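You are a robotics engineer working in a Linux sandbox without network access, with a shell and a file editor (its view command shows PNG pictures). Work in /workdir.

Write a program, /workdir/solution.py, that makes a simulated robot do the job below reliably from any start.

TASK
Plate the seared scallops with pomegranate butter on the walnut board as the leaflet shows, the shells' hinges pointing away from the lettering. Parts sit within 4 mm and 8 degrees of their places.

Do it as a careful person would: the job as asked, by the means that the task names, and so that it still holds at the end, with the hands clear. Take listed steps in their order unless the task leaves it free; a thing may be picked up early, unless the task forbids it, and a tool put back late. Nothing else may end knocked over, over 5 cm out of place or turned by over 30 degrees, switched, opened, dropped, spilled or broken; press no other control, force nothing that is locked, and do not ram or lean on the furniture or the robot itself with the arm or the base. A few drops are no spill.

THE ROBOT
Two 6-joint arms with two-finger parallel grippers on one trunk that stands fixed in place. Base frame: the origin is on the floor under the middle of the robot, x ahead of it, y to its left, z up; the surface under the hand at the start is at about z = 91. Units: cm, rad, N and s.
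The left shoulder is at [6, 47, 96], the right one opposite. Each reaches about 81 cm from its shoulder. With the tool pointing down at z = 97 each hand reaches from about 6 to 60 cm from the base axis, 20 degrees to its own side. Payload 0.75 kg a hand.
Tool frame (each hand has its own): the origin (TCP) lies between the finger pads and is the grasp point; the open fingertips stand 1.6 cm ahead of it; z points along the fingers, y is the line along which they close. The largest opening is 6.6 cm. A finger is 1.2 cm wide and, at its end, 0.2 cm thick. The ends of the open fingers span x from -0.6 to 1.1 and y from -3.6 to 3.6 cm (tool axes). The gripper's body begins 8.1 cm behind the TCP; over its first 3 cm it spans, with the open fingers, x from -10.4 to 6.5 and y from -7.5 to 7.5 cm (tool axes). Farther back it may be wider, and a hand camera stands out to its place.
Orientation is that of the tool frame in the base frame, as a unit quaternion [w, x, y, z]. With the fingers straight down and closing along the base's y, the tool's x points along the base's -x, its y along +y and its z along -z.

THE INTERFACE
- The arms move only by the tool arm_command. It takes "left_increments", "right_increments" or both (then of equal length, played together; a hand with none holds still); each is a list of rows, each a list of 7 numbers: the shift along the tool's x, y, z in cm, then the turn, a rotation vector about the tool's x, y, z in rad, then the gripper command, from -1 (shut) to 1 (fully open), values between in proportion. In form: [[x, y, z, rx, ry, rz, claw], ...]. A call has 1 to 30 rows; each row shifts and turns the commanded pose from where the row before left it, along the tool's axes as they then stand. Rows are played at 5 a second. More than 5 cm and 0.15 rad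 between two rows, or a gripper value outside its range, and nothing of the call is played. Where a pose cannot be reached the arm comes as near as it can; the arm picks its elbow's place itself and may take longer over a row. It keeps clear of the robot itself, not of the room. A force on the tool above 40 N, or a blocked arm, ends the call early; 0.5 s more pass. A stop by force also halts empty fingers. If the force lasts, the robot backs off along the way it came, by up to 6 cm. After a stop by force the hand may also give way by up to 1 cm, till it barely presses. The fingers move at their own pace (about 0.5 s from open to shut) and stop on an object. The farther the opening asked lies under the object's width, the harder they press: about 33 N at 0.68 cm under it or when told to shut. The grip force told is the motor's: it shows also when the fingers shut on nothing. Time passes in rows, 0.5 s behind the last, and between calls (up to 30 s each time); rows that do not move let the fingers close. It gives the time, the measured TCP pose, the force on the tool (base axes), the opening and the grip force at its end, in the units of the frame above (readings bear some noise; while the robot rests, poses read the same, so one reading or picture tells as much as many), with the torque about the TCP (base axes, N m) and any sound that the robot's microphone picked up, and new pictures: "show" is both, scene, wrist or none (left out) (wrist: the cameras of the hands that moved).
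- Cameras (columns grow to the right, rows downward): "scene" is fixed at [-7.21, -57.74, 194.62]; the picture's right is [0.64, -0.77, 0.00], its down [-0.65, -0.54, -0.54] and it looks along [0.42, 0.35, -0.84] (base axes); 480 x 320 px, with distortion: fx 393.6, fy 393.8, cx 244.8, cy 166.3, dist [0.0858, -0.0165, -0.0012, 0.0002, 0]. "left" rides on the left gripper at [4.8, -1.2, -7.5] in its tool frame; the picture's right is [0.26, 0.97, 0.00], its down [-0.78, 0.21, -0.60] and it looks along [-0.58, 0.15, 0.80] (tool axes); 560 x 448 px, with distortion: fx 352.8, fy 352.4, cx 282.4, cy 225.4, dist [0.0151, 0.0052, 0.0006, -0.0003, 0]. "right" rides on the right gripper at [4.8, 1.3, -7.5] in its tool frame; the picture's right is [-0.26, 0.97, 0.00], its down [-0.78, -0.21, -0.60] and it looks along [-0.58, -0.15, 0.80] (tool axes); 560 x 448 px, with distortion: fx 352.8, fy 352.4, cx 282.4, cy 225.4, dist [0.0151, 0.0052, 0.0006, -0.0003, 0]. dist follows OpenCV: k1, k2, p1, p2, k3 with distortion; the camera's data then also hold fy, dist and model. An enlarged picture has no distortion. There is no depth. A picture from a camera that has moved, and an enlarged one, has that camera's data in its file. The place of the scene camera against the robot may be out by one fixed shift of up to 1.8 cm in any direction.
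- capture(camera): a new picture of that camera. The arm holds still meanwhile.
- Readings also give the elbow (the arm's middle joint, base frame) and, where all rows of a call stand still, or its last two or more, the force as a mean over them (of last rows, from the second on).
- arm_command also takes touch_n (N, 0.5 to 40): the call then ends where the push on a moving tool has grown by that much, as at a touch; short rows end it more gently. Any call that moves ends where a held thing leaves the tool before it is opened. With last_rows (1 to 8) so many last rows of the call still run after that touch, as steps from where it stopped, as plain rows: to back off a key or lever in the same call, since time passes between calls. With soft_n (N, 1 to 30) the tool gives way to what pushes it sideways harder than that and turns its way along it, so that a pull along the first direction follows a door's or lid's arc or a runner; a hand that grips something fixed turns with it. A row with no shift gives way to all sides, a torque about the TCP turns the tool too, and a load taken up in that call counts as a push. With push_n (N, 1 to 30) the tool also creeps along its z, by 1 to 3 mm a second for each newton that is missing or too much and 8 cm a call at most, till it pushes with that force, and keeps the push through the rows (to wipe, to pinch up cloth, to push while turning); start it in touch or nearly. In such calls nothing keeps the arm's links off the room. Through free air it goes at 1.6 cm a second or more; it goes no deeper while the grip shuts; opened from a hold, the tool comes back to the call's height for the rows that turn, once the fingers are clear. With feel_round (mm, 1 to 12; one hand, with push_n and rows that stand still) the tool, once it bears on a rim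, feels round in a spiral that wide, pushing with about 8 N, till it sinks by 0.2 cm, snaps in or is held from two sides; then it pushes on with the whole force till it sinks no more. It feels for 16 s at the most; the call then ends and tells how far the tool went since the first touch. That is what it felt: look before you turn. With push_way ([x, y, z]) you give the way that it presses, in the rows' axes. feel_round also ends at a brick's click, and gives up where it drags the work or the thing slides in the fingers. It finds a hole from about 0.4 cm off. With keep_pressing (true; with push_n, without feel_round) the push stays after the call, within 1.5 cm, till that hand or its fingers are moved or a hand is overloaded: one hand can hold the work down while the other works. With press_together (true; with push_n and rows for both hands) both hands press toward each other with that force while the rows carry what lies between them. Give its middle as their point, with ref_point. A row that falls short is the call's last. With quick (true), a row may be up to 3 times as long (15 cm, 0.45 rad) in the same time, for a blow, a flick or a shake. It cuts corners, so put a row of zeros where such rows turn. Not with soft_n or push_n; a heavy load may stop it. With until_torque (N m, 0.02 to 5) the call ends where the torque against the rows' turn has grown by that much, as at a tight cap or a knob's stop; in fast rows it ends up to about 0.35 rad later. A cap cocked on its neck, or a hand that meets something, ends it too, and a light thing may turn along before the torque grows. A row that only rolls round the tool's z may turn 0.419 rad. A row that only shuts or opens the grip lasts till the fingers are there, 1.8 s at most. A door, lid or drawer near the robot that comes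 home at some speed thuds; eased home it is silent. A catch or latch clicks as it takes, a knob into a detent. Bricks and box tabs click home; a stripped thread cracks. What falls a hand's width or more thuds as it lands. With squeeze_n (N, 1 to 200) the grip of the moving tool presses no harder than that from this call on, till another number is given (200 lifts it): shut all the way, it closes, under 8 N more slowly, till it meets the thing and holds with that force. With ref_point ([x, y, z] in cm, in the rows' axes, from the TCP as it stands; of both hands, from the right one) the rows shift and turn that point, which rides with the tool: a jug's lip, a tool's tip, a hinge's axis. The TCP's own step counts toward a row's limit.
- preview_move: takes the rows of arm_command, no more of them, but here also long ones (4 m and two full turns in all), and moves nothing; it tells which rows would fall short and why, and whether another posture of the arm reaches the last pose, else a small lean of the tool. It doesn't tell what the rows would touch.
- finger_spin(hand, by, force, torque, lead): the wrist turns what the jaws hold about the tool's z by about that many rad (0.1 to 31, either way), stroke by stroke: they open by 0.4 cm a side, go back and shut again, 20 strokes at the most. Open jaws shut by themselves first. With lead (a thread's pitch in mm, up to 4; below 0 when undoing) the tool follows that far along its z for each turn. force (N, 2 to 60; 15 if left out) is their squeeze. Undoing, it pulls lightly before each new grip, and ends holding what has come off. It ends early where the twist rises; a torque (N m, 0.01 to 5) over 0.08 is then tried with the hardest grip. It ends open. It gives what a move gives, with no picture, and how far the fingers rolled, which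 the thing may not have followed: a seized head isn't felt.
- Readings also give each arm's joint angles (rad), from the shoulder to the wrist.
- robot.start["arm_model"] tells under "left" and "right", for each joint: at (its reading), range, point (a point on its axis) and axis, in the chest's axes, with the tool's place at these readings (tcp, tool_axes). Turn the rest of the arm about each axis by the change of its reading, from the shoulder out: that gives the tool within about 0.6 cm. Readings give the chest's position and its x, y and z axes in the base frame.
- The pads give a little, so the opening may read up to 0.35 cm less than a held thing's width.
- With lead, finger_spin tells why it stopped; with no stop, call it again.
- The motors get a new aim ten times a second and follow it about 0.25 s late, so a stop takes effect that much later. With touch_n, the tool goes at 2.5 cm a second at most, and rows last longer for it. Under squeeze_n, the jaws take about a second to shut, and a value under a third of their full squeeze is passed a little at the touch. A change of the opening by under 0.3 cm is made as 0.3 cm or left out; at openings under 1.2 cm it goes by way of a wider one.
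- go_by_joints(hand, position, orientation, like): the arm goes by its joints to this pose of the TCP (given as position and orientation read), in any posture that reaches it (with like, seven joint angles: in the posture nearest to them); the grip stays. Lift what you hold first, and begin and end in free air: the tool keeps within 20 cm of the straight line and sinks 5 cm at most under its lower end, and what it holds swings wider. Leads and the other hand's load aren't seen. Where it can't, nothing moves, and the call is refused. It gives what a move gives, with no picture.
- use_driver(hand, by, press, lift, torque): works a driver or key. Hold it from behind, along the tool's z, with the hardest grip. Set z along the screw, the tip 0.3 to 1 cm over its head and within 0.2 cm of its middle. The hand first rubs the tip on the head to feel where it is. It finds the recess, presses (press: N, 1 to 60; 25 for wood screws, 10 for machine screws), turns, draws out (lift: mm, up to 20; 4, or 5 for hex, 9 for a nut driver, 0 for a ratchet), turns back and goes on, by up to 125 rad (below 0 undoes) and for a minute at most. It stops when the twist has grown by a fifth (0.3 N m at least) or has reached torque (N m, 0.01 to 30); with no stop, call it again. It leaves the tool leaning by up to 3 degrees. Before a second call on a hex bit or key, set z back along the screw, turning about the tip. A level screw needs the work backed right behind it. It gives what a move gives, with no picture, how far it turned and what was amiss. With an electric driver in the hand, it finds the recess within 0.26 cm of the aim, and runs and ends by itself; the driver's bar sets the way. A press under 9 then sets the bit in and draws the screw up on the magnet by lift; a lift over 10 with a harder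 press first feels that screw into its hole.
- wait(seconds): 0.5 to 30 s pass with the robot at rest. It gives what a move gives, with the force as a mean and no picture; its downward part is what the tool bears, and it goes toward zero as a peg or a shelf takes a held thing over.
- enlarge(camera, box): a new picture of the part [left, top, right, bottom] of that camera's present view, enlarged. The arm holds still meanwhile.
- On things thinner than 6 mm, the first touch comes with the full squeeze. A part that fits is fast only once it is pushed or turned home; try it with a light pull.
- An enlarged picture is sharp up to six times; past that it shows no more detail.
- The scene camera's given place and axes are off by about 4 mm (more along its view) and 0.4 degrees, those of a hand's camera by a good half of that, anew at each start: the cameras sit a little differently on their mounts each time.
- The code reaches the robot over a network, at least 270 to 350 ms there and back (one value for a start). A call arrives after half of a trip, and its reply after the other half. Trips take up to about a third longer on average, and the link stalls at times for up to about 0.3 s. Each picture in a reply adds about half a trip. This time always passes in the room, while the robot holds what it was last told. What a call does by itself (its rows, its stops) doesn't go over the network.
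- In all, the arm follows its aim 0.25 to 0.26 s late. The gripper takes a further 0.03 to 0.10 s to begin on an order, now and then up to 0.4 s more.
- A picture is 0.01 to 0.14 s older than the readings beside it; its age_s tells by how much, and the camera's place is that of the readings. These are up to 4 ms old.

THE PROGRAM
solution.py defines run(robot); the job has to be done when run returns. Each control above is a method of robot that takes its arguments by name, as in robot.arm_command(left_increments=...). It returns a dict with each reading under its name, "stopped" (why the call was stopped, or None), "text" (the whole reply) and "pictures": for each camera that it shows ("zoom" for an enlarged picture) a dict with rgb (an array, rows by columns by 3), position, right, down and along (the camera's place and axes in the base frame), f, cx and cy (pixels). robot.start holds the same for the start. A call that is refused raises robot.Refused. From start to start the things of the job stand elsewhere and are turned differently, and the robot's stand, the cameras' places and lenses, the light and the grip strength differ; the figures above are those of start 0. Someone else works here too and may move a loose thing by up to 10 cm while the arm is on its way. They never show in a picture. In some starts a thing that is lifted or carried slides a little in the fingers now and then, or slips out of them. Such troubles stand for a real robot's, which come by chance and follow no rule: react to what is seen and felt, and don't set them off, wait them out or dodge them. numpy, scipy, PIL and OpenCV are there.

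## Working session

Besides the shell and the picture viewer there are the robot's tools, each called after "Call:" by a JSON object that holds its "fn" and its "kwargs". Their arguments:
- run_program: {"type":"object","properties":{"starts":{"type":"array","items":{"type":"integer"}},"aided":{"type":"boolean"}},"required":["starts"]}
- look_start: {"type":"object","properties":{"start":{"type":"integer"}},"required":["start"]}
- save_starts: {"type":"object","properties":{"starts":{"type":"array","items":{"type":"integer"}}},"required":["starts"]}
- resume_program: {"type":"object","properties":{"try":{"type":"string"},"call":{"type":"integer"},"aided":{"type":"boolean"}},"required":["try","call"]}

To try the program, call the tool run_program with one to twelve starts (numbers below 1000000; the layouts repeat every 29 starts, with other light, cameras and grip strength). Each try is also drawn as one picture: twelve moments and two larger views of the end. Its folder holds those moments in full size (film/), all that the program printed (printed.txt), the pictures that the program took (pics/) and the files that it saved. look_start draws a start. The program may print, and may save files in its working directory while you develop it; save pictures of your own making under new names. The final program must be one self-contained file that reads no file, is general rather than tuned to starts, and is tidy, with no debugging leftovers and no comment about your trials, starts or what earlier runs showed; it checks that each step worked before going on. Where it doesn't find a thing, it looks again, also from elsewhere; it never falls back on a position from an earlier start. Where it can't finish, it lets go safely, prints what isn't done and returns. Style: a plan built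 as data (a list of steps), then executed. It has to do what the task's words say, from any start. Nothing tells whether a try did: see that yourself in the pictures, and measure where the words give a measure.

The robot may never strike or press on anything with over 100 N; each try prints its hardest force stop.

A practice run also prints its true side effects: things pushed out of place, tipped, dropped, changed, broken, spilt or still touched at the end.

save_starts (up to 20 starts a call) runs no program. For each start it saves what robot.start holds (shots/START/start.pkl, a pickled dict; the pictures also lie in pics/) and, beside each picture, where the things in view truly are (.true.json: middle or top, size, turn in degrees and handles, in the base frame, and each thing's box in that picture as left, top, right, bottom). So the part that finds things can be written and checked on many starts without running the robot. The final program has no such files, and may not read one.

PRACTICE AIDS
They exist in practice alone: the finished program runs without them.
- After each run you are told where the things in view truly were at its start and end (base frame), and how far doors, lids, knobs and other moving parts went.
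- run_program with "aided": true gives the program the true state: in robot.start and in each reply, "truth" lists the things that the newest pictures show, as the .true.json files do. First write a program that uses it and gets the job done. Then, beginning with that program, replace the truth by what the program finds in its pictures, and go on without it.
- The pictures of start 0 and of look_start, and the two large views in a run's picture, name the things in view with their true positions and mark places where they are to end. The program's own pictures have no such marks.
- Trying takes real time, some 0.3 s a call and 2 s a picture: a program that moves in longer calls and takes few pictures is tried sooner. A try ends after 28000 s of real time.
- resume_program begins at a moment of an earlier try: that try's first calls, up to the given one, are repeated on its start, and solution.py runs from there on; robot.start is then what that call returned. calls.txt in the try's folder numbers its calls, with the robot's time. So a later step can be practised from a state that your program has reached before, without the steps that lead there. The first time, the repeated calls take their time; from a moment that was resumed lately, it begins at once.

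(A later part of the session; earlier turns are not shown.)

```bash
cd /workdir; cat src/60_planning.py
```

```text
# ---------------------------------------------------------------- keeping clear

def skin(corners, step):
    """Points about a step apart on the hull of some corners."""
    points = []
    for a, b, c in corners[ConvexHull(corners).simplices]:
        n = int(max(np.linalg.norm([a - b, b - c, c - a], axis=1)) / step) + 1
        points += [(i * a + j * b + (n - i - j) * c) / n for i in range(n + 1) for j in range(n + 1 - i)]
    cells = np.unique(np.round(np.array(points) / step), axis=0, return_index=True)[1]
    return np.r_[corners, np.array(points)[cells]]


FINGER = np.r_[skin(BLADE, 0.45), skin(KNUCKLE, 1.5)]
BODY = np.concatenate([skin(corners, 1.5) for corners in (
    box((-3, 3), (-7.5, 7.5), (-11, -8.1)), box((-10.4, -3), (-4, 4), (-14, -8.1)),
    np.array([(x, y, z) for y in (-2.4, 2.4) for x, z in ((5.7, -6.8), (6.5, -8.1), (5, -10.5), (3, -8.1), (3, -10.5))]))])


def faces(points):
    planes = ConvexHull(points).equations
    return planes[np.unique(planes.round(2), axis=0, return_index=True)[1]]


class Room:
    """What the arms have to keep clear of."""

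    def __init__(self):
        self.near, self.things = None, []
        self.hulls = {kind: [faces(solid[::3] if kind.upright.round else solid) for solid in kind.solids]
                      for kind in KINDS + TOPPLED}

    def of(self, kind):
        return [thing for thing in self.things if thing.kind is kind]

    def others(self, *things):
        return [thing for thing in self.things if thing not in things]

    def on_top_of(self, thing):
        """What lies on a thing, from the top down."""
        riders = [other for other in self.others(thing) if other.kind in GRIPS
                  and other.pose[2, 3] > thing.pose[2, 3] + 0.8
                  and np.all(np.abs(apply(inv(thing.pose), other.pose[:3, 3])[:2]) < thing.kind.solids[0][:, :2].max(0))]
        return sorted(riders, key=lambda other: -other.pose[2, 3])

    def gap(self, points, margins, skip=()):
        """How much more than their margins the points keep from everything, up to 2 cm."""
        least = 2.0
        for thing in self.others(*skip):
            local = apply(inv(thing.pose), points)
            close = ((local[:, 2] < thing.kind.height + margins + least)
                     & (np.hypot(local[:, 0], local[:, 1]) < thing.kind.radius + margins + least))
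            if close.any():
                for hull in self.hulls[thing.kind]:
                    gaps = (local[close] @ hull[:, :3].T + hull[:, 3]).max(1) - margins[close]
                    least = min(least, gaps.min() - (0.35 if thing.kind is RAIL else 0))
        return least

    def arm_gap(self, hand, tool, opening, skip=()):
        fingers = np.concatenate(both_fingers(FINGER, opening))
        elbow, wrist, _ = links(hand, joints_for(hand, tool))
        limbs = np.r_[np.linspace(apply(tool, [0, 0, -13]), wrist, 4), np.linspace(wrist, elbow, 9)]
        points = np.r_[apply(tool, np.r_[fingers, BODY]), limbs]
        margins = np.r_[0.1 * (1.6 - fingers[:, 2]), np.full(len(BODY), 0.8), np.full(len(limbs), 5.5)]
        return min(self.gap(points, margins, skip), (points[:, 2] - margins).min() - TABLE + 0.15)

    def travel_gap(self, hand, tool, opening, load=None):
        """Clearance of an arm on its way, with the points of what it carries in tool axes."""
        points = apply(tool, np.concatenate(both_fingers(BLADE, opening) + ([] if load is None else [load])))
        return min(self.arm_gap(hand, tool, opening), self.gap(points, np.zeros(len(points))), points[:, 2].min() - TABLE)


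LEVERS = np.array([45.0, 50.0, 35.0, 15.0, 18.0, 8.0])


def plain_ways(start, goal, home):
    """Lists of joint stops: straight, over the top, and drawn back toward a home posture."""
    yield [start, goal]
    for rise in (0.06, 0.12, 0.2, 0.3):
        yield [start, start - SHOULDER_ONLY * rise, goal - SHOULDER_ONLY * rise, goal]
    for rise, pull in itertools.product((0.05, 0.15, 0.3), (0.4, 1.0)):
        ends = [q - SHOULDER_ONLY * rise for q in (start, goal)]
        yield [start, ends[0], *(q + pull * (home - q) * [0, 1, 1, 1, 1, 0] for q in ends), ends[1], goal]


def winding_way(hand, start, goal, passable):
    """Joint stops found by two random trees that grow toward each other, or None."""
    chance, trees = np.random.default_rng(0), ([[start]], [[goal]])
    low, high = np.minimum(start, goal) - 18 / LEVERS, np.maximum(start, goal) + 18 / LEVERS

    def nearest(tree, q):
        return tree[np.linalg.norm((np.array([branch[-1] for branch in tree]) - q) * LEVERS, axis=1).argmin()]

    for side in (0, 1) * 1000:
        aim = chance.uniform(low, high) if chance.random() < 0.4 else chance.normal((start, goal)[side], 12 / LEVERS)
        branch = nearest(trees[side], aim)
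        q = branch[-1] + (aim - branch[-1]) * chance.uniform(1, 6) / np.linalg.norm((aim - branch[-1]) * LEVERS)
        if reachable(hand, links(hand, q)[2]) and passable(branch[-1], q):
            trees[side].append(branch + [q])
            other = nearest(trees[1 - side], q)
            if passable(other[-1], q):
                stops, way = (branch + [q] + other[::-1])[::1 - 2 * side], [0]
                while way[-1] < len(stops) - 1:
                    way.append(next((i for i in range(len(stops) - 1, way[-1] + 1, -1)
                                     if passable(stops[way[-1]], stops[i])), way[-1] + 1))
                return [stops[i] for i in way]
    return None


def find_way(hand, start, goal, home, clearance):
    """The roomiest way between two postures that can be found, and a speed that suits it.

    Near its ends a way need not be clearer than these are.
    """
    ends = [(q, clearance(q) - 0.15) for q in (start, goal)]
    for wanted, growth, speed in ((1.6, 13, 1.0), (1.0, 5, 0.5), (0.5, 2, 0.3)):

        def passable(a, b):
            return all(clearance(q) > min(wanted, *(gap + growth * np.abs(q - end)[:5].max() for end, gap in ends))
                       for q in np.linspace(a, b, int(np.linalg.norm((b - a) * LEVERS) / 1.2) + 2)[1:])

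        for way in plain_ways(start, goal, home):
            if all(map(passable, way, way[1:])):
                return way[1:], speed
        if way := winding_way(hand, start, goal, passable):
            return way[1:], speed / 2
    raise Trouble(f"the {hand} arm finds no clear way")


# ---------------------------------------------------------------- choosing grips

@dataclass
class Grip:
    """How a kind is taken."""
    width: float
    tips: float            # height of the fingertips over its underside
    force: float
    swing: float = 0.005   # how far it may swing about the fingers, in rad
    play: float = 1.2      # how much wider the fingers stand as they come down and as they let go

    @property
    def opening(self):
        return self.width + self.play


GRIPS = {SHELL: Grip(3.72, 1.25, 20, swing=0.1), SCALLOP: Grip(3.85, 1.25, 3), PAT: Grip(2.35, 0.3, 2.5),
         CUP: Grip(4.35, 2.2, 6, play=1.4), LEMON: Grip(4.7, 1.7, 4, play=1.4)}
GRIPS.update({kind: replace(GRIPS[kind.upright], tips=max(kind.fall.waist - 0.75, 0.3)) for kind in TOPPLED})
TILTS = (-30, -23, -15, 0, 12, 22, 30, 34, 38, 42, 46, 50)
PAD = np.array([0.3, 0.0, 1.0])
TIP = np.array([0.36, 0.0, 1.6])
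NARROW = 1.3
BOWL_FLOOR, BOWL_PLAY = 1.1, 0.6
WORKING_REACH, RELAY_REACH = 58.6, 57.5
RELAY_COST, AWKWARD = 3.0, 4.5
ELBOW_ROOM, HOVER = 15.0, 4.5


def grasp(kind, heading, tilt, inset=0.0, lean=0.0):
    """The tool's pose in the frame of a thing. A shell is pinched at the ends of its hinge."""
    R, grip = pointing(heading, tilt, lean), GRIPS[kind]
    over_tips = (R @ PAD)[2] - (BLADE @ R.T)[:, 2].min() + grip.width / 2 * abs(R[2, 1])
    spot = [0, 4.0 + 3.5e-4 * tilt ** 2 - inset if kind is SHELL else 0, grip.tips + over_tips + 0.4 * inset]
    return pose(spot - R @ PAD, R)


def upending_tilts(kind, way):
    """The tool's tilts, each with a cost, at which a toppled thing that was taken some way drops toward upright."""
    axis = (inv(grasp(kind, *way[:3])) @ kind.fall.frame)[:3, 2]
    leans = {tilt: np.degrees(np.arccos(np.clip(pointing(0, tilt)[2] @ axis, -1, 1))) for tilt in TILTS}
    return [((lean - kind.fall.limit) / 15 + (tilt / 40) ** 2, tilt) for tilt, lean in leans.items() if lean < kind.fall.limit]


@dataclass
class Leg:
    """One carry by one hand."""
    hand: str
    taken: np.ndarray      # the tool's pose in the frame of the thing, before the fingers close
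    held: np.ndarray       # the same when they have squared it
    goal: np.ndarray       # where the thing is set down, turned as suits the hand if it is round
    base: Thing            # what it is set down on, if not on the counter


def least_effort(stances):
    return min((effort for effort, _ in stances.values()), default=np.inf)


def easiest(takes, puts):
    """The cost of the easiest carry from some stances to others, and their key."""
    return min(((effort + puts[key][0] + ((tilt - 5) / 28) ** 2 + 6 * inset, key)
                for key, (effort, (_, tilt, inset, _)) in takes.items() if key in puts),
               key=lambda option: option[0], default=(np.inf, None))


@dataclass
class Stop:
    """A place to set a thing down, with the stances at it."""
    pose: np.ndarray
    base: Thing
    stances: dict

    def leg(self, kind, takes):
        key = easiest(takes, self.stances)[1]
        way, other_way = takes[key][1], self.stances[key][1]
        turn = pose(rotation=rot_z(np.radians(other_way[0] - way[0])))
        return Leg(key[0], grasp(kind, *way), grasp(kind, *way[:3]), self.pose @ turn, self.base)


class Planner:
    """Chooses the hand and the grip for a carry, and a place to pass a thing on where one carry won't do."""

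    def __init__(self, room, eyes):
        self.room, self.eyes = room, eyes

    def effort(self, hand, tool, opening, skip, reach=WORKING_REACH):
        """How awkward it is to stand at a pose; infinite where it can't be done."""
        calibration = self.eyes[hand].calibration
        q = calibration.joints(tool)
        ideal = links(hand, q)
        span = np.linalg.norm(ideal[1] - SHOULDER[hand])
        if not (reachable(hand, ideal[2], reach) and np.hypot(*(ideal[1] - SHOULDER[hand])[:2]) > 17):
            return np.inf
        gap = min(self.room.arm_gap(hand, T, opening, skip) for T in (tool, calibration.tool(raised(hand, q, HOVER))))
        if gap < -0.25:
            return np.inf
        return (12 * max(0.45 - gap, 0) + 0.3 * (2 - gap) + 0.35 * max(span - 55, 0) + 3 * max(q[4] - 1.9, 0)
                + 0.15 * q[5] ** 2 + 0.5 * q[3] ** 2)

    def stances(self, kind, T, skip, step=9, leans=(0,), reach=WORKING_REACH):
        """For each hand and each grip that is the same to the thing, the easiest way to stand at it: (effort, way)."""
        if kind.round:
            options = {tilt: list(itertools.product(range(0, 360, step), [tilt], [0.0], leans)) for tilt in TILTS}
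        else:
            ways = [*itertools.product((90, 270), TILTS, [0.0], [0]), *itertools.product([90], (22, 30), [0.3] * (kind is SHELL), [0])]
            options = {way: [way] for way in ways}
        best = {(hand, key): min((self.effort(hand, T @ grasp(kind, *way), GRIPS[kind].opening, skip, reach) + abs(way[3]) / 8, way)
                                 for way in ways) for hand in HANDS for key, ways in options.items()}
        return {key: found for key, found in best.items() if found[0] < np.inf}

    def free_places(self, thing):
        """Level places for passing a thing on, well apart from everything else."""
        room, places = self.room, []
        floors = [(np.array([x, y, TABLE]), None) for x in room.near + thing.kind.radius + np.arange(1, COUNTER_DEPTH - 8, 2)
                  for y in np.arange(-30, 60, 2.0)]
        if thing.kind in (PAT, CUP, LEMON):
            floors = [(apply(slate.pose, [u, 0, SLATE.height]), slate) for slate in room.of(SLATE)
                      for u in np.arange(-6, 6.1, 2)] + floors
        if thing.kind is SHELL:
            floors = [(apply(board.pose, SEATS[site]), board) for board in room.of(BOARD) for site in SHELL_SITES] + floors
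        for point, floor in floors:
            outline = point + turned((thing.kind.radius, 0.3), (0.0, 0.3))[::4]
            if room.gap(outline, np.zeros(len(outline)), (thing, floor)) > 1.0:
                if all(np.linalg.norm(point - other) > 3.5 for other, _ in places):
                    places.append((point, floor))
        return places

    def takes(self, thing, without=()):
        """The stances for taking a thing; they are sought more finely where it is hard to get at."""
        bowls = [shell for shell in self.room.of(SHELL) if thing.kind is SCALLOP and apart(shell.pose, thing.pose) < 1]
        takes = self.stances(thing.kind, thing.pose, (thing, *bowls, *without))
        if least_effort(takes) > AWKWARD:
            takes = self.stances(thing.kind, thing.pose, (thing, *bowls, *without), step=4, leans=(-8, 0, 8))
        return takes

    def hemmed_in(self, thing):
        return thing.kind is SHELL and thing.pose[2, 3] < TABLE + 0.8 and least_effort(self.takes(thing)) > 2

    def obstacle(self, thing):
        """What has to be set aside before a thing can be taken: what lies on it, or a loose neighbour in the hand's way."""
        riders = self.room.on_top_of(thing)
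        if riders:
            return riders[0]
        least = least_effort(self.takes(thing))
        if least > AWKWARD:
            near = [other for other in self.room.others(thing) if other.kind in GRIPS and other.kind.round
                    and other.role is None and apart(other.pose, thing.pose) < ELBOW_ROOM and self.takes(other)]
            for count in (1, 2):
                gains = {group: least_effort(self.takes(thing, group)) for group in itertools.combinations(near, count)}
                group = min(gains, key=gains.get, default=None)
                if group and gains[group] < least - RELAY_COST * count:
                    return group[0]
        return None

    def stop(self, thing, T, base):
        return Stop(T, base, self.stances(thing.kind, T, (thing,), reach=RELAY_REACH))

    def last_stop(self, thing, goal, base):
        return Stop(goal, base, self.stances(thing.kind, goal, (thing, base if base.kind is SHELL else None)))

    def route(self, thing, goal, base):
        """The first leg of the easiest way to bring a thing to its goal on a base, with two stops between at most."""
        kind, takes = thing.kind, self.takes(thing)
        stops, onward = [self.last_stop(thing, goal, base)], [0.0]
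        puts = stops[0].stances
        if takes and puts and easiest(takes, puts)[0] > RELAY_COST + 3:
            middle = np.mean([SHOULDER[min(ways, key=ways.get)[0]] for ways in (takes, puts)] + [goal[:3, 3]], 0)
            stops += [self.stop(thing, flat(*point, yaw), floor)
                      for point, floor in sorted(self.free_places(thing), key=lambda place: np.linalg.norm(place[0] - middle))[:16]
                      for yaw in np.radians(np.arange(0, 360, 360 if kind.round else 20))]
            onward += [np.inf] * (len(stops) - 1)
            for _ in range(2):
                onward = [0.0] + [RELAY_COST + min(easiest(stop.stances, other.stances)[0] + rest
                                                   for other, rest in zip(stops, onward) if rest < np.inf) for stop in stops[1:]]
        costs = [easiest(takes, stop.stances)[0] + rest for stop, rest in zip(stops, onward)]
        if min(costs) == np.inf:
            raise Trouble(f"no hand can {'set down' if takes else 'take'} the {kind.name}")
        return stops[np.argmin(costs)].leg(kind, takes)

    def aside(self, thing, other):
        """A leg that brings a round thing out of the way to another, but no farther than need be."""
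        takes = self.takes(thing)
        places = sorted((place for place in self.free_places(thing) if np.linalg.norm(place[0] - other.pose[:3, 3]) > ELBOW_ROOM),
                        key=lambda place: np.linalg.norm(place[0] - thing.pose[:3, 3]))
        stops = (self.stop(thing, flat(*point), floor) for point, floor in places)
        nearest = list(itertools.islice((stop for stop in stops if easiest(takes, stop.stances)[0] < np.inf), 4))
        if not nearest:
            raise Trouble(f"there is no room to set the {thing.kind.name} aside")
        return min(nearest, key=lambda stop: easiest(takes, stop.stances)[0]).leg(thing.kind, takes)

    def upending(self, thing):
        """A leg that turns a toppled thing in the fingers toward upright, or else lays it where that can be done."""
        kind, takes = thing.kind, self.takes(thing)
        places = sorted((point for point, _ in self.free_places(thing) if point[0] > self.room.near + kind.radius + 3),
                        key=lambda point: np.linalg.norm(point - thing.pose[:3, 3]))
        turns = sorted(((effort + more, hand, way, tilt) for (hand, _), (effort, way) in takes.items()
                        for more, tilt in upending_tilts(kind, way)), key=lambda turn: turn[0])
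        best = (np.inf, None)
        for cost, hand, way, tilt in turns[:6]:
            held = grasp(kind, *way[:3])
            for point, heading in itertools.product(places[:20], range(0, 360, 20)):
                R = pointing(heading, tilt) @ held[:3, :3].T
                body = kind.solids[0] @ R.T
                goal = pose(point - [*body.mean(0)[:2], body[:, 2].min()], R)
                total = cost + self.effort(hand, goal @ held, GRIPS[kind].opening, (thing,), RELAY_REACH)
                total += 0.03 * apart(goal, thing.pose) + 0.01 * abs(wrap(np.radians(heading - way[0]) - yaw_of(thing.pose)))
                if total < best[0]:
                    best = total, Leg(hand, grasp(kind, *way), held, goal, None)
        if best[0] < 2 * AWKWARD:
            return best[1]
        for point, yaw in itertools.product(places[:12], np.radians(kind.turns)):
            stop = self.stop(thing, flat(*point, yaw), None)
            onward = least_effort({key: stance for key, stance in stop.stances.items() if upending_tilts(kind, stance[1])})
            total = easiest(takes, stop.stances)[0] + RELAY_COST + onward
            if total < best[0]:
                best = total, stop.leg(kind, takes)
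        if best[1] is None:
            raise Trouble(f"no hand can stand the {kind.name} up")
        return best[1]

    def drag(self, shell):
        """A hand, a pose with its fingertips in the bowl, and a shift that draws a hemmed-in shell into the open."""
        room, rim = self.room, apply(shell.pose, np.concatenate(SHELL.solids))
        options = []
        for angle, length in itertools.product(np.radians(np.arange(0, 360, 20)), (2, 3, 4, 5.5)):
            way = np.array([np.cos(angle), np.sin(angle), 0])
            gaps = [room.gap(rim + way * d, np.zeros(len(rim)), (shell,)) for d in np.linspace(0, length, 5)]
            end = shifted(shell.pose, way * length)
            if min(gaps) > min(gaps[0], 0.6) - 0.1 and gaps[-1] > 0.6 and end[0, 3] > room.near + 5:
                takes = self.stances(SHELL, end, (shell,))
                options += [(np.mean(sorted([e for e, _ in takes.values()] + [6] * 5)[:5]) + 0.1 * length, length, tuple(way))]
        for _, length, way in sorted(options):
            shift = np.array(way) * (length + BOWL_PLAY)
            stances = []
            for hand, heading, tilt in itertools.product(HANDS, range(0, 360, 20), (0, 12, 22, 30)):
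                R = pointing(heading, tilt)
                T = pose(apply(shell.pose, [0, 0, BOWL_FLOOR + 0.05]) - R @ TIP, R)
                effort = sum(self.effort(hand, shifted(T, k * shift), NARROW, (shell,)) for k in (0, 1))
                stances.append((effort + (tilt / 28) ** 2, hand, heading, tilt, T))
            effort, hand, _, _, T = min(stances, key=lambda stance: stance[0])
            if effort < np.inf:
                return hand, T, shift
        raise Trouble("a shell is hemmed in")
```

```bash
cd /workdir; cat src/35_things.py src/40_finding.py
```

```text
# ---------------------------------------------------------------- what the things look like

def above(x, level, softness):
    return np.clip((x - level) / softness + 0.5, 0, 1)


def filled(image, size):
    """An image without the dents that highlights make in it."""
    return cv2.morphologyEx(image, cv2.MORPH_CLOSE, cv2.getStructuringElement(cv2.MORPH_ELLIPSE, (size, size)))


def white(view):
    red, blue, light = view.tints()
    return above(-red, 0.08, 0.08) * above(blue, 0.08, 0.1) * above(light, 0.15, 0.3)


def pink(view):
    red, blue, light = view.tints()
    return above(red + 0.65 * blue, 0.11, 0.1) * above(blue, 0.285, 0.07)


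def butter(view):
    return pink(view) * above(view.tints()[2], -0.35, 0.3)


def jelly(view):
    red, blue, light = view.tints()
    return above(red + 0.65 * blue, 0.25, 0.1) * above(blue, 0.12, 0.1) * above(-light, 0.1, 0.3)


def seared(view):
    red, blue, light = view.tints()
    return above(red + 0.35 * blue, 0.24, 0.12) * above(-blue, -0.24, 0.08)


def golden(view):
    return filled(above(-view.tints()[1], 0.16, 0.12), 15)


def yellow(view):
    red, blue, light = view.tints()
    return above(-red - 0.65 * blue, 0.12, 0.1)


def lemony(view):
    """Yellow, or washed out by glare."""
    return np.maximum(yellow(view), 0.6 * white(view))


def wood(view):
    red, blue, light = view.tints()
    return above(red + 0.65 * blue, 0.06, 0.06) * above(-red - 0.65 * blue, -0.22, 0.06) * above(-blue, -0.26, 0.06)


def grey(view):
    red, blue, light = view.tints()
    return above(-red, 0.1, 0.08) * above(blue, 0.16, 0.1)


def slaty(view):
    return grey(view) * above(-view.tints()[2], -0.15, 0.2)


def steely(view):
    return np.maximum(grey(view), seared(view))


def paper(view):
    red, blue, light = view.tints()
    return above(-red, 0.06, 0.06) * above(light, -0.7, 0.2)


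def granite(view):
    """Tan and speckled."""
    red, blue, light = view.tints()
    speckle = cv2.blur(np.abs(cv2.GaussianBlur(light, (0, 0), 0.8) - cv2.GaussianBlur(light, (0, 0), 2.5)), (7, 7))
    return above(speckle, 0.012, 0.012) * above(-np.abs(red + 0.65 * blue), -0.08, 0.06) * above(light, -0.8, 0.3)


def blue_level(view):
    return np.sqrt(view.rgb[..., 2] / np.float32(255)) * 2.5


def green_level(view):
    return np.sqrt(view.rgb[..., 1] / np.float32(255)) * 2.5


def pink_levels(view):
    """Three ways in which butter stands out: pale, unlike green, and bluer than brown."""
    red, green, blue = np.moveaxis(cv2.GaussianBlur(view.rgb.astype(np.float32), (0, 0), 0.7), -1, 0)
    total = red + green + blue + 40
    return np.dstack([np.sqrt(np.maximum(red + 0.7 * blue - 0.7 * green, 1) / 255) * 2.5,
                      2.5 * (red + blue - 2 * green) / total, 4 * (blue - green) / total])


def crust_level(view):
    """Dark and red."""
    red, green, _ = np.moveaxis(cv2.GaussianBlur(view.rgb.astype(np.float32), (0, 0), 0.8), -1, 0)
    return filled(1.5 * (red - green) / (red + 12) - 0.6 * blue_level(view), 9)


def gold_level(view):
    return filled(-1.5 * view.tints()[1], 15)


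def peel_levels(view):
    return np.dstack([gold_level(view), green_level(view)])


def level(corners, z):
    corners = np.asarray(corners, float)
    return np.c_[corners, np.full(len(corners), float(z))]


def rectangle(length, width, z=0.0):
    return level([(a * length / 2, b * width / 2) for a, b in ((1, 1), (-1, 1), (-1, -1), (1, -1))], z)


def turned(*profile):
    """Points on a round body, from (radius, height) pairs."""
    return np.concatenate([ring(radius, z) for radius, z in profile])


def box(x, y, z):
    return np.array(list(itertools.product(x, y, z)), float)


def block(length, width, height):
    return box((-length / 2, length / 2), (-width / 2, width / 2), (0, height))


@dataclass
class Edge:
    """The outline of convex points: its kind's signal falls (way 1), rises (-1) or changes (0) across it going outward."""
    points: np.ndarray
    way: int = 1
    skirt: float = 0.0     # a side this deep hangs from the outline and blurs it where it faces the camera
    lowest: float = -1.0   # the outline is lost in shadow below this height


@dataclass(eq=False)
class Kind:
    """A sort of thing. Its origin is the middle of its underside."""
    name: str
    solids: list           # convex sets of points
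    face: list             # polygons of the face that shows from above
    colour: callable       # how much each pixel looks like that face
    signal: callable = None
    edges: list = ()
    turns: tuple = (0,)    # yaws in degrees that are tried in a search
    marks: list = ()       # further (weight, polygon) in which its colour counts for or against it
    feet: tuple = (0.0,)   # how far over the counter it may stand
    steady: float = 4.0    # a measured tilt of fewer degrees is noise
    fall: "Fall" = None    # how it has toppled, if it has

    def __post_init__(self):
        points = np.concatenate(self.solids)
        self.height, self.radius = points[:, 2].max(), np.linalg.norm(points[:, :2], axis=1).max()
        self.round = len(self.turns) == 1
        self.foot = np.mean([foot for foot in self.feet if foot < 1])
        self.upright = self.fall.kind if self.fall else self


@dataclass
class Fall:
    kind: Kind             # what has toppled
    frame: np.ndarray      # the pose of that kind in the frame of the toppled one
    waist: float           # height of the spot where it is best held
    limit: float           # let go leaning by fewer degrees, it drops toward upright


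def toppled(kind, lean, limit, waist, colour, signal, rim=False):
    """A round kind that lies leaning about x by so many degrees. Its origin is under its waist."""
    R = rot_x(np.radians(lean))
    frame = pose((0, -waist * R[1, 2], -(kind.solids[0] @ R[2]).min()), R)
    body = apply(frame, kind.solids[0])
    middle, plan = body.mean(0), body[ConvexHull(body[:, :2]).vertices, :2]
    edges = [Edge(body, lowest=0.4)] + [Edge(apply(frame, kind.edges[0].points), way=0)] * rim
    return Kind(f"toppled {kind.name}", [body], [level(0.9 * plan + 0.1 * middle[:2], 0.6 * body[:, 2].max())],
                colour, signal, edges, turns=tuple(range(0, 360, 360 if lean == 180 else 30)), feet=kind.feet, steady=15,
                fall=Fall(kind, frame, apply(frame, UP * waist)[2], limit))


SHELL_RIM = np.array([(3.65 * np.cos(a), 3.65 * np.sin(a)) for a in np.radians(np.arange(-90, 16, 7.5))]
                     + [(3.18, 1.48), (2.54, 2.07), (1.5, 2.95)])
SHELL_RIM = np.concatenate([SHELL_RIM, SHELL_RIM[:0:-1] * [-1, 1]])
HINGE = np.array([(1.49, 2.95), (1.86, 4.22), (-1.86, 4.22), (-1.49, 2.95)])
RECESSES = {"shell 1": (-14.31, 0.58, 1.73), "shell 2": (-5.59, 0.58, 1.73), "shell 3": (3.13, 0.58, 1.73),
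            "jelly cup": (10.63, 2.21, 2.14), "lemon half": (15.62, -2.19, 1.73)}
SEATS = {site: (u, v, 1.4) for site, (u, v, _) in RECESSES.items()}
SHELL_SITES = ("shell 1", "shell 2", "shell 3")
LETTERING = rectangle(23.5, 0.6, 2.0) + [-5.6, -4.5, 0]
ALONG = tuple(side + turn for side in (-90, 90) for turn in np.arange(-15, 15.1, 1.5))

SHELL = Kind("shell", [np.r_[level(SHELL_RIM, 2.4), level(SHELL_RIM, 2.05), ring(1.6, 0)],
                       np.r_[level(HINGE, 2.4), level(HINGE, 2.05)]],
             [level(SHELL_RIM, 2.35), level(HINGE, 2.35)], white, blue_level,
             [Edge(level(SHELL_RIM, 2.33), skirt=0.4), Edge(level(HINGE, 2.4), skirt=0.35)],
             turns=tuple(range(0, 360, 10)), feet=(0, 1.4, 2))
SCALLOP_BODY = turned((1.65, 0), (1.85, 0.25), (1.9, 1.3), (1.9, 2.0), (1.86, 2.35), (1.7, 2.55), (1.2, 2.6))
SCALLOP = Kind("scallop", [SCALLOP_BODY], [ring(1.75, 2.4)], seared, crust_level,
               [Edge(SCALLOP_BODY, lowest=0.9)], feet=(0, 0.4, 2.5), steady=15)
PAT_BODY = turned((1.16, 0), (1.16, 1.2))
PAT = Kind("butter pat", [PAT_BODY], [ring(1.15, 1.1)], butter, pink_levels,
           [Edge(ring(1.14, 1.17), skirt=0.05), Edge(PAT_BODY)], feet=(0, 0.7, 2, 3.3, 5.1), steady=12)
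CUP = Kind("jelly cup", [turned((1.92, 0), (2.2, 3.7))], [ring(1.6, 3.1)], jelly, green_level,
           [Edge(ring(2.2, 3.7), skirt=0.05), Edge(ring(1.93, 3.7), way=-1)], feet=(0, 1.4, 2))
LEMON = Kind("lemon half", [turned((0.9, 0), (1.6, 0.7), (2.15, 1.7), (2.35, 2.7), (2.33, 3.0))],
             [ring(2.3, 2.95)], lemony, green_level, [Edge(ring(2.33, 3.0), skirt=0.05)], feet=(0, 1.4, 2))
BOARD = Kind("board", [block(38, 11.5, 2)], [rectangle(38, 11.5, 2)], wood, green_level,
             [Edge(rectangle(37.94, 11.44, 2), way=0, skirt=0.1)]
             + [Edge(ring(r, 1.89) + [u, v, 0], way=-1) for u, v, r in RECESSES.values()],
             turns=ALONG, marks=[(-1.0, LETTERING), (1.0, LETTERING + [0, 1.2, 0])])
TRAY = Kind("tray", [block(23, 8, 0.9)], [rectangle(23, 8, 0.8)], steely, turns=ALONG[:len(ALONG) // 2])
SLATE = Kind("slate", [block(17, 6, 0.7)], [rectangle(17, 6, 0.7)], slaty, turns=ALONG[:len(ALONG) // 2])
# The leaflet's origin is its near left corner; its panel leans back from the near edge, and no hand is to get behind it.
LEAFLET = Kind("leaflet", [np.r_[box((0, 0.7), (0, -42), (0, 30.6)) @ rot_y(np.radians(30)).T, box((0, 19.3), (0, -42), (0,))]],
               [level([(0, 0), (19.3, 0), (19.3, -20), (0, -20)], 0.1)], paper, turns=tuple(range(-12, 13, 2)),
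               marks=[(1.0, level([(3, -3), (17, -3), (17, -15), (3, -15)], 0))]
               + [(0.6 * d, level([(0, 0), (0, -10), (d, -10), (d, -d), (17, -d), (17, 0)], 0)) for d in (1, -1)])
# The rail's origin lies on its foot, abreast of the leaflet's left edge. Its further solids leave room to
# what stands behind it: the jug, the bread box and the back row.
RAIL = Kind("rail", [box((x, 100), (-150, y), (0, height))
                     for x, y, height in ((0, 150, 8), (2.5, 12, 15), (5.8, 55, 19.5), (15, 150, 30))],
            [np.linspace((0, -10, 0), (0, 110, 0), 30)], None, green_level,
            [Edge(level([(0, -10), (100, -10), (100, 130), (0, 130)], 0), way=-1)], turns=ALONG)
KINDS = (RAIL, LEAFLET, BOARD, TRAY, SLATE, SHELL, SCALLOP, PAT, CUP, LEMON)
TOPPLED = (toppled(SCALLOP, 90, 27, 1.4, golden, gold_level), toppled(SCALLOP, 180, 115, 1.3, golden, gold_level),
           toppled(PAT, 90, 35, 0.6, butter, pink_levels), toppled(CUP, 86, 30, 2.1, white, blue_level),
           toppled(LEMON, 53, 8, 2.4, yellow, peel_levels, rim=True), toppled(LEMON, 180, 108, 2.0, yellow, peel_levels))


@dataclass(eq=False)
class Thing:
    kind: Kind
    pose: np.ndarray
    role: str = None               # the place in the plan that it fills
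    missed_at: np.ndarray = None   # where it was last looked for in vain

    def solids(self, T=None):
        return [apply(self.pose if T is None else T, solid) for solid in self.kind.solids]


# ---------------------------------------------------------------- finding and measuring

STANDING = np.array([1.0, 1.0, 0.002, 0.001, 0.001, 0.3])
LOOSE = np.array([1.0, 1.0, 0.5, 0.3, 0.3, 0.3])
KNOWN = np.array([0.1, 0.1, 0.1, 0.01, 0.01, 0.1])
FIXED = np.array([0.05, 0.05, 0.001, 0.001, 0.001, 0.002])
CLOSE, WIDE = (0.45, 0.25, 0.15, 0.1), (0.9, 0.6, 0.3, 0.15, 0.1)
CAMERA_SLACK, SIZE_SLACK = 0.06, 0.03


@dataclass
class Fit:
    pose: np.ndarray
    share: float = 0.0     # how much of the outline in sight was found where the pose has it
    count: int = 0         # how many points of it were in sight


def outline_points(view, edge, T):
    """Points of an edge that make its outline in a view, and the outline's normals there."""
    seen = apply(inv(view.camera) @ T, edge.points)
    if seen[:, 2].max() < 2:
        return np.zeros((0, 3)), np.zeros((0, 2))
    if np.ptp(edge.points[:, 2]) > 0:
        corners = edge.points[cv2.convexHull(view.pixels(seen).astype(np.float32), returnPoints=False).ravel()]
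    else:
        corners = edge.points
    corners = np.r_[corners, corners[:1]]
    run = np.r_[0, np.cumsum(np.linalg.norm(np.diff(corners, axis=0), axis=1))]
    at = np.arange(0.1, run[-1], 0.22 if run[-1] < 40 else 0.5)
    before, points, after = (np.stack([np.interp((at + d) % run[-1], run, c) for c in corners.T], 1) for d in (-0.05, 0, 0.05))
    uv = [view.project(apply(T, p)) for p in (before, points, after, points + 0.05 * (points - corners.mean(0)))]
    normals = (uv[2] - uv[0])[:, ::-1] * [1, -1]
    normals *= (np.sign((normals * (uv[3] - uv[1])).sum(1)) / (np.linalg.norm(normals, axis=1) + 1e-9))[:, None]
    keep = (points[:, 2] > edge.lowest) & (apply(inv(view.camera) @ T, points)[:, 2] > 2)
    return points[keep], normals[keep]


def trace(view, signal, clear, edge, siblings, T, reach):
    """Seek an edge across its outline within a reach; gives its points, where they were found, normals, weights."""
    points, normals = outline_points(view, edge, T)
    world = apply(T, points)
    uv = view.project(world)
    distance = np.linalg.norm(world - view.camera[:3, 3], axis=1)
    keep = view.shows(uv, clear) & view.shows(uv + 3 * normals, clear) & view.shows(uv - 3 * normals, clear)
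    keep &= view.camera[2, 3] - world[:, 2] > np.where(distance < 16, 0.1, 0.35) * distance
    if siblings:
        keep &= ~view.shows(uv + 3 * normals, view.covered([apply(T, other.points) for other in siblings]))
    if not keep.any():
        return None
    points, normals, world, uv, distance = points[keep], normals[keep], world[keep], uv[keep], distance[keep]
    span = max(2.0, reach * view.K[0, 0] / np.median(distance))
    steps = np.arange(-span - 3, span + 3.1, 0.5)
    lines = uv[:, None] + steps[:, None] * normals[:, None]
    fall = -gaussian_filter1d(np.atleast_3d(sample(signal, lines)), 2.0 + span / 10, axis=1, order=1) * (5 + span / 4)
    fall = (fall * edge.way if edge.way else np.abs(fall)).max(2) * view.shows(lines, clear)
    best = np.argmax(fall[:, 1:-1] * np.exp(-0.5 * (steps[1:-1] / span) ** 2), 1) + 1
    left, peak, right = (fall[np.arange(len(best)), best + k] for k in (-1, 0, 1))
    offset = steps[best] + 0.5 * np.clip(0.5 * (left - right) / np.minimum(left - 2 * peak + right, -1e-6), -1, 1)
    skirt = np.maximum(((view.project(world - edge.skirt * T[:3, 2]) - uv) * normals).sum(1), 0)
    noise = 0.6 + skirt + 0.015 * view.K[0, 0] / distance
    return points, uv + (offset - skirt / 2)[:, None] * normals, normals, np.clip(peak / 0.12 - 0.3, 0, 1) / noise


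def measure(kind, guess, views, spread=STANDING, others=(), reaches=(0.6, 0.3, 0.15, 0.1)):
    """Fit a kind's outline to pictures, starting from a guess of its pose that may be off by the spread."""
    middle = apply(guess, [0, 0, kind.height / 2])
    sights = []
    for view in views:
        if not view.shows(view.project(apply(guess, np.concatenate(kind.face + [e.points for e in kind.edges])))).any():
            continue
        clear = view.free & ~view.covered([s for thing in others if hides(thing, view, middle, kind) for s in thing.solids()], 3)
        sights.append((view, kind.signal(view), clear))
    starts = [np.zeros(6)]
    if kind is PAT and spread[3] > 0.2:
        starts += [np.r_[0, 0, 0.15, 0.45 * axis] for axis in ring(1, 0, 6)]
    return max((fit_outline(kind, guess, sights, start, spread, reaches) for start in starts), key=lambda fit: fit.share)


def fit_outline(kind, guess, sights, start, spread, reaches):
    """Besides the pose, each picture gets a shift of its own: its camera's place is unsure, and so is the thing's size."""
    middle = apply(guess, [0, 0, kind.height / 2])
    rays = [middle - view.camera[:3, 3] for view, _, _ in sights]
    slacks = [CAMERA_SLACK * np.eye(3) + SIZE_SLACK / kind.radius * np.outer(ray, ray) / np.linalg.norm(ray) for ray in rays]
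    values = np.r_[start, np.zeros(3 * len(sights))]
    spread = np.r_[spread[:5], 1e-4 if kind.round else spread[5], np.ones(3 * len(sights))]

    def posed(values):
        T = pose(middle + values[:3], rot(values[3:5] @ np.eye(3)[:2]) @ rot_z(values[5])) @ pose(-middle) @ guess
        return T, [shifted(T, slack @ shift) for slack, shift in zip(slacks, values[6:].reshape(-1, 3))]

    fit = Fit(guess)
    for reach in reaches:
        traces = []
        for i, ((view, signal, clear), T) in enumerate(zip(sights, posed(values)[1])):
            found = [trace(view, signal, clear, edge, [e for e in kind.edges if e is not edge and kind is SHELL], T, reach)
                     for edge in kind.edges]
            if any(found):
                traces.append((i, view, *map(np.concatenate, zip(*filter(None, found)))))
        if not traces:
            return Fit(guess)
        weights = np.concatenate([t[-1] for t in traces])

        def gaps(values):
            poses = posed(values)[1]
            return np.concatenate([((view.project(apply(poses[i], points)) - found) * normals).sum(1)
                                   for i, view, points, found, normals, _ in traces])

        width = max(1.0, 12 * reach)
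        values = gauss_newton(lambda v: 0.5 * gaps(v) * weights, values, spread, [width / 2, width / 3, width / 4])
        close = (weights > 0.05) & (np.abs(gaps(values)) * weights.clip(0.4) < 1.3)
        fit = Fit(posed(values)[0], close.mean(), len(close))
        fit.traces, fit.close = traces, close
    return fit


def measure_at_rest(kind, guess, views, spread, others, reaches):
    """Like measure, but a thing that seems about level is taken to be so, and to stand on a floor that is near."""
    fit = measure(kind, guess, views, spread, others, reaches)
    if tilt_of(fit.pose) > np.radians(kind.steady):
        return fit
    x, y, z = apply(fit.pose, UP * kind.height * 0.8) - UP * kind.height * 0.8
    floor = min((TABLE + foot for foot in kind.feet), key=lambda floor: abs(floor - z))
    level_pose = flat(x, y, floor if abs(floor - z) < 0.3 else z, yaw_of(fit.pose))
    return measure(kind, level_pose, views, STANDING, others, (0.2, 0.12, 0.1))


def likeness(kind, T, view, others=()):
    """How much of the face of a kind at a pose has its colour, as far as it is in sight."""
    middle = apply(T, [0, 0, kind.height / 2])
    face = view.covered([apply(T, polygon) for polygon in kind.face]) & view.free
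    face &= ~view.covered([solid for thing in others if hides(thing, view, middle, kind) for solid in thing.solids()], 3)
    return kind.colour(view)[face].mean() if face.sum() > 200 else np.nan


def top_showing(kind, T, views):
    """How much more the colour of its top shows at that end of a toppled thing than at the other."""
    body, colour = kind.upright.solids[0], kind.upright.colour
    ends = [apply(T @ kind.fall.frame, body * [1, 1, 0.3] + UP * share * kind.upright.height) for share in (0.7, 0)]
    leads = []
    for view in views:
        top, bottom = (view.covered([end]) & view.free for end in ends)
        if min((top & ~bottom).sum(), (bottom & ~top).sum()) > 200:
            leads.append(colour(view)[top & ~bottom].mean() - colour(view)[bottom & ~top].mean())
    return np.mean(leads or [0])


def measure_anew(kind, guess, views, others):
    """The merit and the fit of a kind whose pose is but roughly known."""
    options = []
    for yaw in np.radians(kind.turns if kind.fall else [0]):
        spread = STANDING if kind is BOARD else LOOSE * [1, 1, 1, 0.2, 0.2, 1] if kind.fall else LOOSE
        fit = measure_at_rest(kind, guess @ flat(0, 0, 0, yaw), views, spread, others, WIDE)
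        alike = np.nan_to_num([likeness(kind, fit.pose, view, others) for view in views]).max()
        if fit.share > 0.5 and fit.count > 60 and fit.share + alike > 0.95:
            lead = top_showing(kind, fit.pose, views) if kind.fall and not kind.round else 0.15
            options.append((fit.share + 0.3 * alike + 0.6 * lead, fit))
    return max(options, key=lambda option: option[0], default=(0, None))


def hides(thing, view, point, kind):
    """Whether a thing may stand between a camera and a thing of some kind at a point."""
    top = thing.pose[2, 3] + thing.kind.height
    if thing.kind is RAIL or (top < point[2] + kind.height / 4 and kind is not RAIL):
        return False
    if thing.kind is SHELL and np.linalg.norm(thing.pose[:2, 3] - point[:2]) < 2:
        return False
    if kind in (BOARD, RAIL) or top > point[2] + kind.height / 2 + 0.5:
        return True
    return np.linalg.norm(thing.pose[:2, 3] - view.camera[:2, 3]) < np.linalg.norm(point[:2] - view.camera[:2, 3])


class Map:
    """A level grid over the counter."""

    def __init__(self, x=(15, 70), y=(-50, 80), step=0.2):
        self.step, self.grid = step, level_grid(x, y, TABLE, step)
        self.shape = self.grid.shape[:2]

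    def survey(self, views, colour, z, blockers=()):
        """The mean of a colour over the views at a height, and how well each cell is seen."""
        total, seen = np.zeros(self.shape, np.float32), np.zeros(self.shape, np.float32)
        corner = np.r_[self.grid[0, 0, :2], z]
        for view in views:
            drop = view.camera[2, 3] - z
            steep = drop ** 2 / (((self.grid[..., :2] - view.camera[:2, 3]) ** 2).sum(-1) + drop ** 2)
            clear = view.free & ~view.covered([solid for thing in blockers for solid in thing.solids()], 2)
            weight = view.from_above(clear.astype(np.float32), corner, self.step, self.shape) * np.clip(steep - 0.2, 0, 0.4)
            total += weight * view.from_above(cv2.blur(colour(view), (3, 3)), corner, self.step, self.shape)
            seen += weight
        return total / (seen + 1e-3), np.minimum(seen / 0.1, 1)

    def stencil(self, polygons, yaw):
        half = int(np.ceil((np.linalg.norm(np.concatenate(polygons)[:, :2], axis=1).max() + 2) / self.step))
        mask = np.zeros((2 * half + 1,) * 2, np.uint8)
        cells = [(polygon @ rot_z(yaw).T)[:, 1::-1] / self.step + half for polygon in polygons]
        return cv2.fillPoly(mask, [np.round(c * 16).astype(np.int32) for c in cells], 1, shift=4)

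    def spot(self, kind, views, z, allowed, blockers=(), count=8):
        """The likeliest poses, as (score, pose), of a kind that stands at a height."""
        look, seen = self.survey(views, kind.colour, z + kind.face[0][0, 2], blockers)
        best, yaws = np.full(self.shape, -1.0), np.zeros(self.shape)

        disc = cv2.getStructuringElement(cv2.MORPH_ELLIPSE, (2 * round(1.0 / self.step) + 1,) * 2)

        before_rail = seen * (self.grid[..., 0] < self.grid[allowed][:, 0].max() - 2)

        def mean(mask, unseen, seen=seen):
            mask = mask.astype(np.float32) / mask.sum()
            weighed, weight = (cv2.filter2D(m, -1, mask, borderType=cv2.BORDER_CONSTANT) for m in (look * seen, seen))
            return (weighed + 0.08 * unseen) / (weight + 0.08)

        for yaw in np.radians(kind.turns):
            inside = self.stencil(kind.face, yaw)
            score = (mean(inside, 0.0) + mean(inside - cv2.erode(inside, disc), 0.0)) / 2
            score -= mean(cv2.dilate(inside, disc) - inside, 0.3, before_rail if kind is BOARD else seen)
            for weight, polygon in kind.marks:
                score += weight * mean(self.stencil([polygon], yaw), 0.3)
            yaws[score > best] = yaw
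            best = np.maximum(best, score)
        best[~allowed] = -1
        found = []
        for _ in range(count):
            cell = np.unravel_index(best.argmax(), self.shape)
            if best[cell] < 0.1:
                break
            found.append((best[cell], flat(*self.grid[cell][:2], z, yaws[cell])))
            best[np.linalg.norm(self.grid - self.grid[cell], axis=-1) < min(kind.radius * 1.3, 5)] = -1
        return found

    def inside(self, things):
        mask = np.zeros(self.shape, np.uint8)
        for solid in (solid for thing in things for solid in thing.solids()):
            cells = np.round((solid[:, 1::-1] - self.grid[0, 0, 1::-1]) / self.step).astype(np.int32)
            cv2.fillConvexPoly(mask, cv2.convexHull(cells), 1)
        return mask > 0

    def counter_edges(self, views):
        """Where the counter begins, and where the rail stands on it."""
        look, seen = self.survey(views, granite, TABLE)
        rows = (look * seen).sum(1) / (seen.sum(1) + 20)
        fall = -gaussian_filter1d(rows, 2.0, order=1)
        depth = round(COUNTER_DEPTH / self.step)
        near = np.argmax(fall[depth:] - fall[:-depth])
        far = near + depth - 5 + np.argmax(fall[near + depth - 5:near + depth + 6])
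        return self.grid[near, 0, 0], self.grid[far, 0, 0]
```

```bash
cd /workdir; cat src/50_arm.py; cat dev/ed.py; cat dev/logger.py; cat chk.py
```

```text
# ---------------------------------------------------------------- one arm

SAG = np.radians([0, -0.62, -0.9, -0.5, 0.3, 0])
FRICTION = np.radians([0.15, 0.7, 0.5, 0.15, 0.25, 0.25])
WAIST_ELBOW, SHOULDER_ONLY = np.array([[1, 0, 1, 0, 0, 0], [0, 1, 0, 0, 0, 0]])


class Arm:
    """Drives one arm by its joints, which sag and stick."""

    def __init__(self, robot, hand):
        self.robot, self.hand, self.reply = robot, hand, robot.start
        self.eye = Eye(hand, robot.start)
        self.opening = OPEN
        self.rebase()

    @property
    def q(self):
        return joints_for(self.hand, tool_pose(self.reply, self.hand))

    @property
    def tool(self):
        return self.eye.calibration.tool(self.q)

    @property
    def width(self):
        return self.reply[self.hand + "_width"]

    def rebase(self, lead=0.0):
        """Reckon the command anew from the readings."""
        self.command = self.q + SAG * weight_on(self.q) + lead

    def play(self, commands, **options):
        """Send joint commands, one for each row."""
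        for i in range(0, len(commands), 30):
            rows = []
            for command in commands[i:i + 30]:
                step = inv(links(self.hand, self.command)[2]) @ links(self.hand, command)[2]
                rows.append([*step[:3, 3], *rotvec(step[:3, :3]), 2 * self.opening / OPEN - 1])
                self.command = command
            self.reply = self.robot.arm_command(**{self.hand + "_increments": np.array(rows).tolist()}, **options)
            if self.reply["stopped"]:
                self.rebase()
                raise Trouble(f"the {self.hand} arm was stopped: {self.reply['stopped']}")

    def glide(self, *stops, speed=1.0, rows=1, rest=1):
        """Move the joint commands through the stops."""
        commands, last = [], self.command
        for stop in stops:
            A, B = links(self.hand, last)[2], links(self.hand, stop)[2]
            size = max(np.linalg.norm(B[:3, 3] - A[:3, 3]) / 2.5, np.abs(stop - last).max() / 0.06,
                       np.linalg.norm(rotvec(A[:3, :3].T @ B[:3, :3])) / 0.1)
            count = max(rows, int(np.ceil(size / speed)))
            commands += [last + (stop - last) * k / count for k in range(1, count + 1)]
            last = stop
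        self.play(commands + [last] * rest)

    def travel(self, *stops, speed=1.0):
        """Go roughly through joint readings."""
        self.glide(*[q + SAG * weight_on(q) for q in stops], speed=speed, rest=3)

    def make_up(self, T, point, q):
        """Joints that put a point of the tool where pose T has it, with the waist and the elbow left as in q."""
        free = np.eye(6)[[1, 3, 4, 5]]

        def miss(change):
            tool = self.eye.calibration.tool(q + change @ free)
            return np.r_[50 * (apply(tool, point) - apply(T, point)), 60 * rotvec(tool[:3, :3] @ T[:3, :3].T)]

        return q + gauss_newton(miss, np.zeros(4), [0.1] * 4, [1e3] * 2) @ free

    def landing(self, z, point):
        """The joints at which the shoulder alone has brought a point of the tool to a height."""
        q = self.q
        for _ in range(3):
            at = apply(self.eye.calibration.tool(q), point)
            q = q + SHOULDER_ONLY * (at[2] - z) / lever(self.hand, at)
        return q

    def miss(self, T, point):
        """How far from its place in pose T the shoulder alone would land a point of the tool."""
        place = apply(T, point)
        return np.linalg.norm(apply(self.eye.calibration.tool(self.landing(place[2], point)), point) - place)

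    def close_in(self, T, point, height, within, stray=np.inf):
        """Bring a point of the tool down to a height over its place in pose T, and in line with that place.

        The shoulder sticks most, so it only ever goes down. The waist and the elbow are mended while they
        stray by more than the given angle; after that the wrist makes up for what they miss.
        """
        for _ in range(6):
            goal = self.eye.calibration.joints(T)
            high = apply(self.tool, point)[2] - apply(T, point)[2] - height > 0.1
            if np.abs((goal - self.q) * WAIST_ELBOW).max() < stray:
                if not high and self.miss(T, point) < within:
                    break
                goal = self.make_up(T, point, goal + WAIST_ELBOW * (self.q - goal))
            change = goal - SHOULDER_ONLY * height / lever(self.hand, apply(T, point)) - self.q
            change[1] = max(change[1], 0) * high
            self.glide(self.command + change, rows=4)

    def sink(self, z, point):
        """Lower a point of the tool to a height by the shoulder, with no third try in case it has met something."""
        for slack in (0.05, 0.12):
            if apply(self.tool, point)[2] > z + slack:
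                self.glide(self.command + self.landing(z, point) - self.q, rows=4)

    def lift(self, height):
        angle = height / lever(self.hand, self.tool[:3, 3])
        self.glide(self.command - SHOULDER_ONLY * (angle + 2 * FRICTION), rows=6, speed=0.5)

    def slide(self, shift):
        """Shift the tool in a straight line, in short steps that each make up for the last."""
        start = self.tool
        path = [self.eye.calibration.joints(shifted(start, shift * k))
                for k in np.linspace(0, 1, int(np.linalg.norm(shift) / 0.7) + 2)[1:]]
        way = np.sign(path[-1] - self.q)
        self.glide(self.command + FRICTION * np.where(SHOULDER_ONLY, 0.8 * (way - 1), 0.6 * way))
        for q in path:
            self.glide(self.command + (q - self.q), rows=2, rest=0)

    def set_fingers(self, opening, force):
        self.opening = opening
        self.play([self.command] * 3, squeeze_n=force)

    def look(self):
        return View(self.eye, {**self.reply, "pictures": self.robot.capture(camera=self.hand)["pictures"]})


def lever(hand, point):
    return np.linalg.norm(point[:2] - SHOULDER[hand][:2])


def raised(hand, q, height):
    """Joints at which the shoulder alone has lifted the tool by a height."""
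    return q - SHOULDER_ONLY * height / lever(hand, links(hand, q)[2][:3, 3])
def sub(f,a,b,c=1):
    f='/workdir/'+f; s=open(f).read(); assert a in s,(f,a); open(f,'w').write(s.replace(a,b,c))
def between(f,a,b,new):
    f='/workdir/'+f; s=open(f).read(); i=s.index(a); j=s.index(b,i) if b else len(s); open(f,'w').write(s[:i]+new+s[j:])
G,V,C,T,F,A,P,K=['src/'+x+'.py' for x in ('10_geometry','20_views','30_calibrate','35_things','40_finding','50_arm','60_planning','70_cook')]


# ---- development harness (not part of the final program)
import pickle as _pickle, traceback as _tb, time as _time
class _Logged:
    def __init__(s, robot):
        s._r = robot; s.start = robot.start; s.Refused = robot.Refused; s.log = []; s.n = 0
        s._add('start', None, robot.start)
    def _add(s, name, k, r):
        r = dict(r); r.pop('text', None) if name != 'arm_command' or not r.get('stopped') else None
        pics = {}
        for c, p in r.get('pictures', {}).items():
            p = dict(p); p['png'] = cv2.imencode('.png', p.pop('rgb'), [cv2.IMWRITE_PNG_COMPRESSION, 1])[1].tobytes(); pics[c] = p
        r['pictures'] = pics
        s.log.append((name, k, r))
    def __getattr__(s, name):
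        def f(**k):
            r = getattr(s._r, name)(**k); s.n += 1
            if r.get('stopped') or 'sound' in r.get('text', '') or 'heard' in r.get('text', ''):
                print('   [call %d]' % s.n, r.get('stopped'), [l for l in r['text'].split('\n') if 'sound' in l or 'heard' in l])
            s._add(name, k, r); return r
        return f
_run = run
def run(robot):
    global DEV
    DEV = lg = _Logged(robot); t = _time.time()
    try: _run(lg)
    except Exception: _tb.print_exc(file=__import__('sys').stdout); raise
    finally:
        _pickle.dump(lg.log, open('log.pkl', 'wb')); print('real s', round(_time.time() - t), 'calls', lg.n)
"""chk.py < text: offsets at the end, from the 'truly, at the start/end' lines of a run"""
import re,sys,numpy as np
R={'shell':[(-14.31,.58),(-5.59,.58),(3.13,.58)],'cup':[(10.63,2.21)],'lemon':[(15.62,-2.19)]}; R['scallop']=R['pat']=R['shell']
for line in sys.stdin:
    it=[(n.strip(),np.array([float(x),float(y),float(z)]),float(a)) for n,x,y,z,a in re.findall(r'([a-z ]+) middle \[([-\d.]+), ([-\d.]+), ([-\d.]+)\], turned ([-\d.]+)',line)]
    if not it: continue
    b=[t for t in it if 'board' in t[0]][0]; best=None
    for da in np.arange(-.5,.51,.1):
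        a=np.radians(b[2]+da); M=np.array([[np.cos(a),np.sin(a)],[-np.sin(a),np.cos(a)]]); out=[]
        for n,p,yaw in it:
            k=[k for k in R if k in n.split()]
            if not k: continue
            k=k[0]; uv=M@(p-b[1])[:2]; t=(yaw-b[2]+180)%360-180
            if k=='shell': uv=uv-.29*np.array([-np.sin(np.radians(t)),np.cos(np.radians(t))])
            out.append((k,min(np.linalg.norm(uv-r) for r in R[k])*10,t if k=='shell' else None,p[2]))
        sc=sum(o[1]**2 for o in out)
        if best is None or sc<best[0]: best=sc,out
    print(len(best[1]),' '.join('%s %.1f%s'%(k[:3],d,'' if t is None else '/%d°'%t) for k,d,t,z in best[1]))
```

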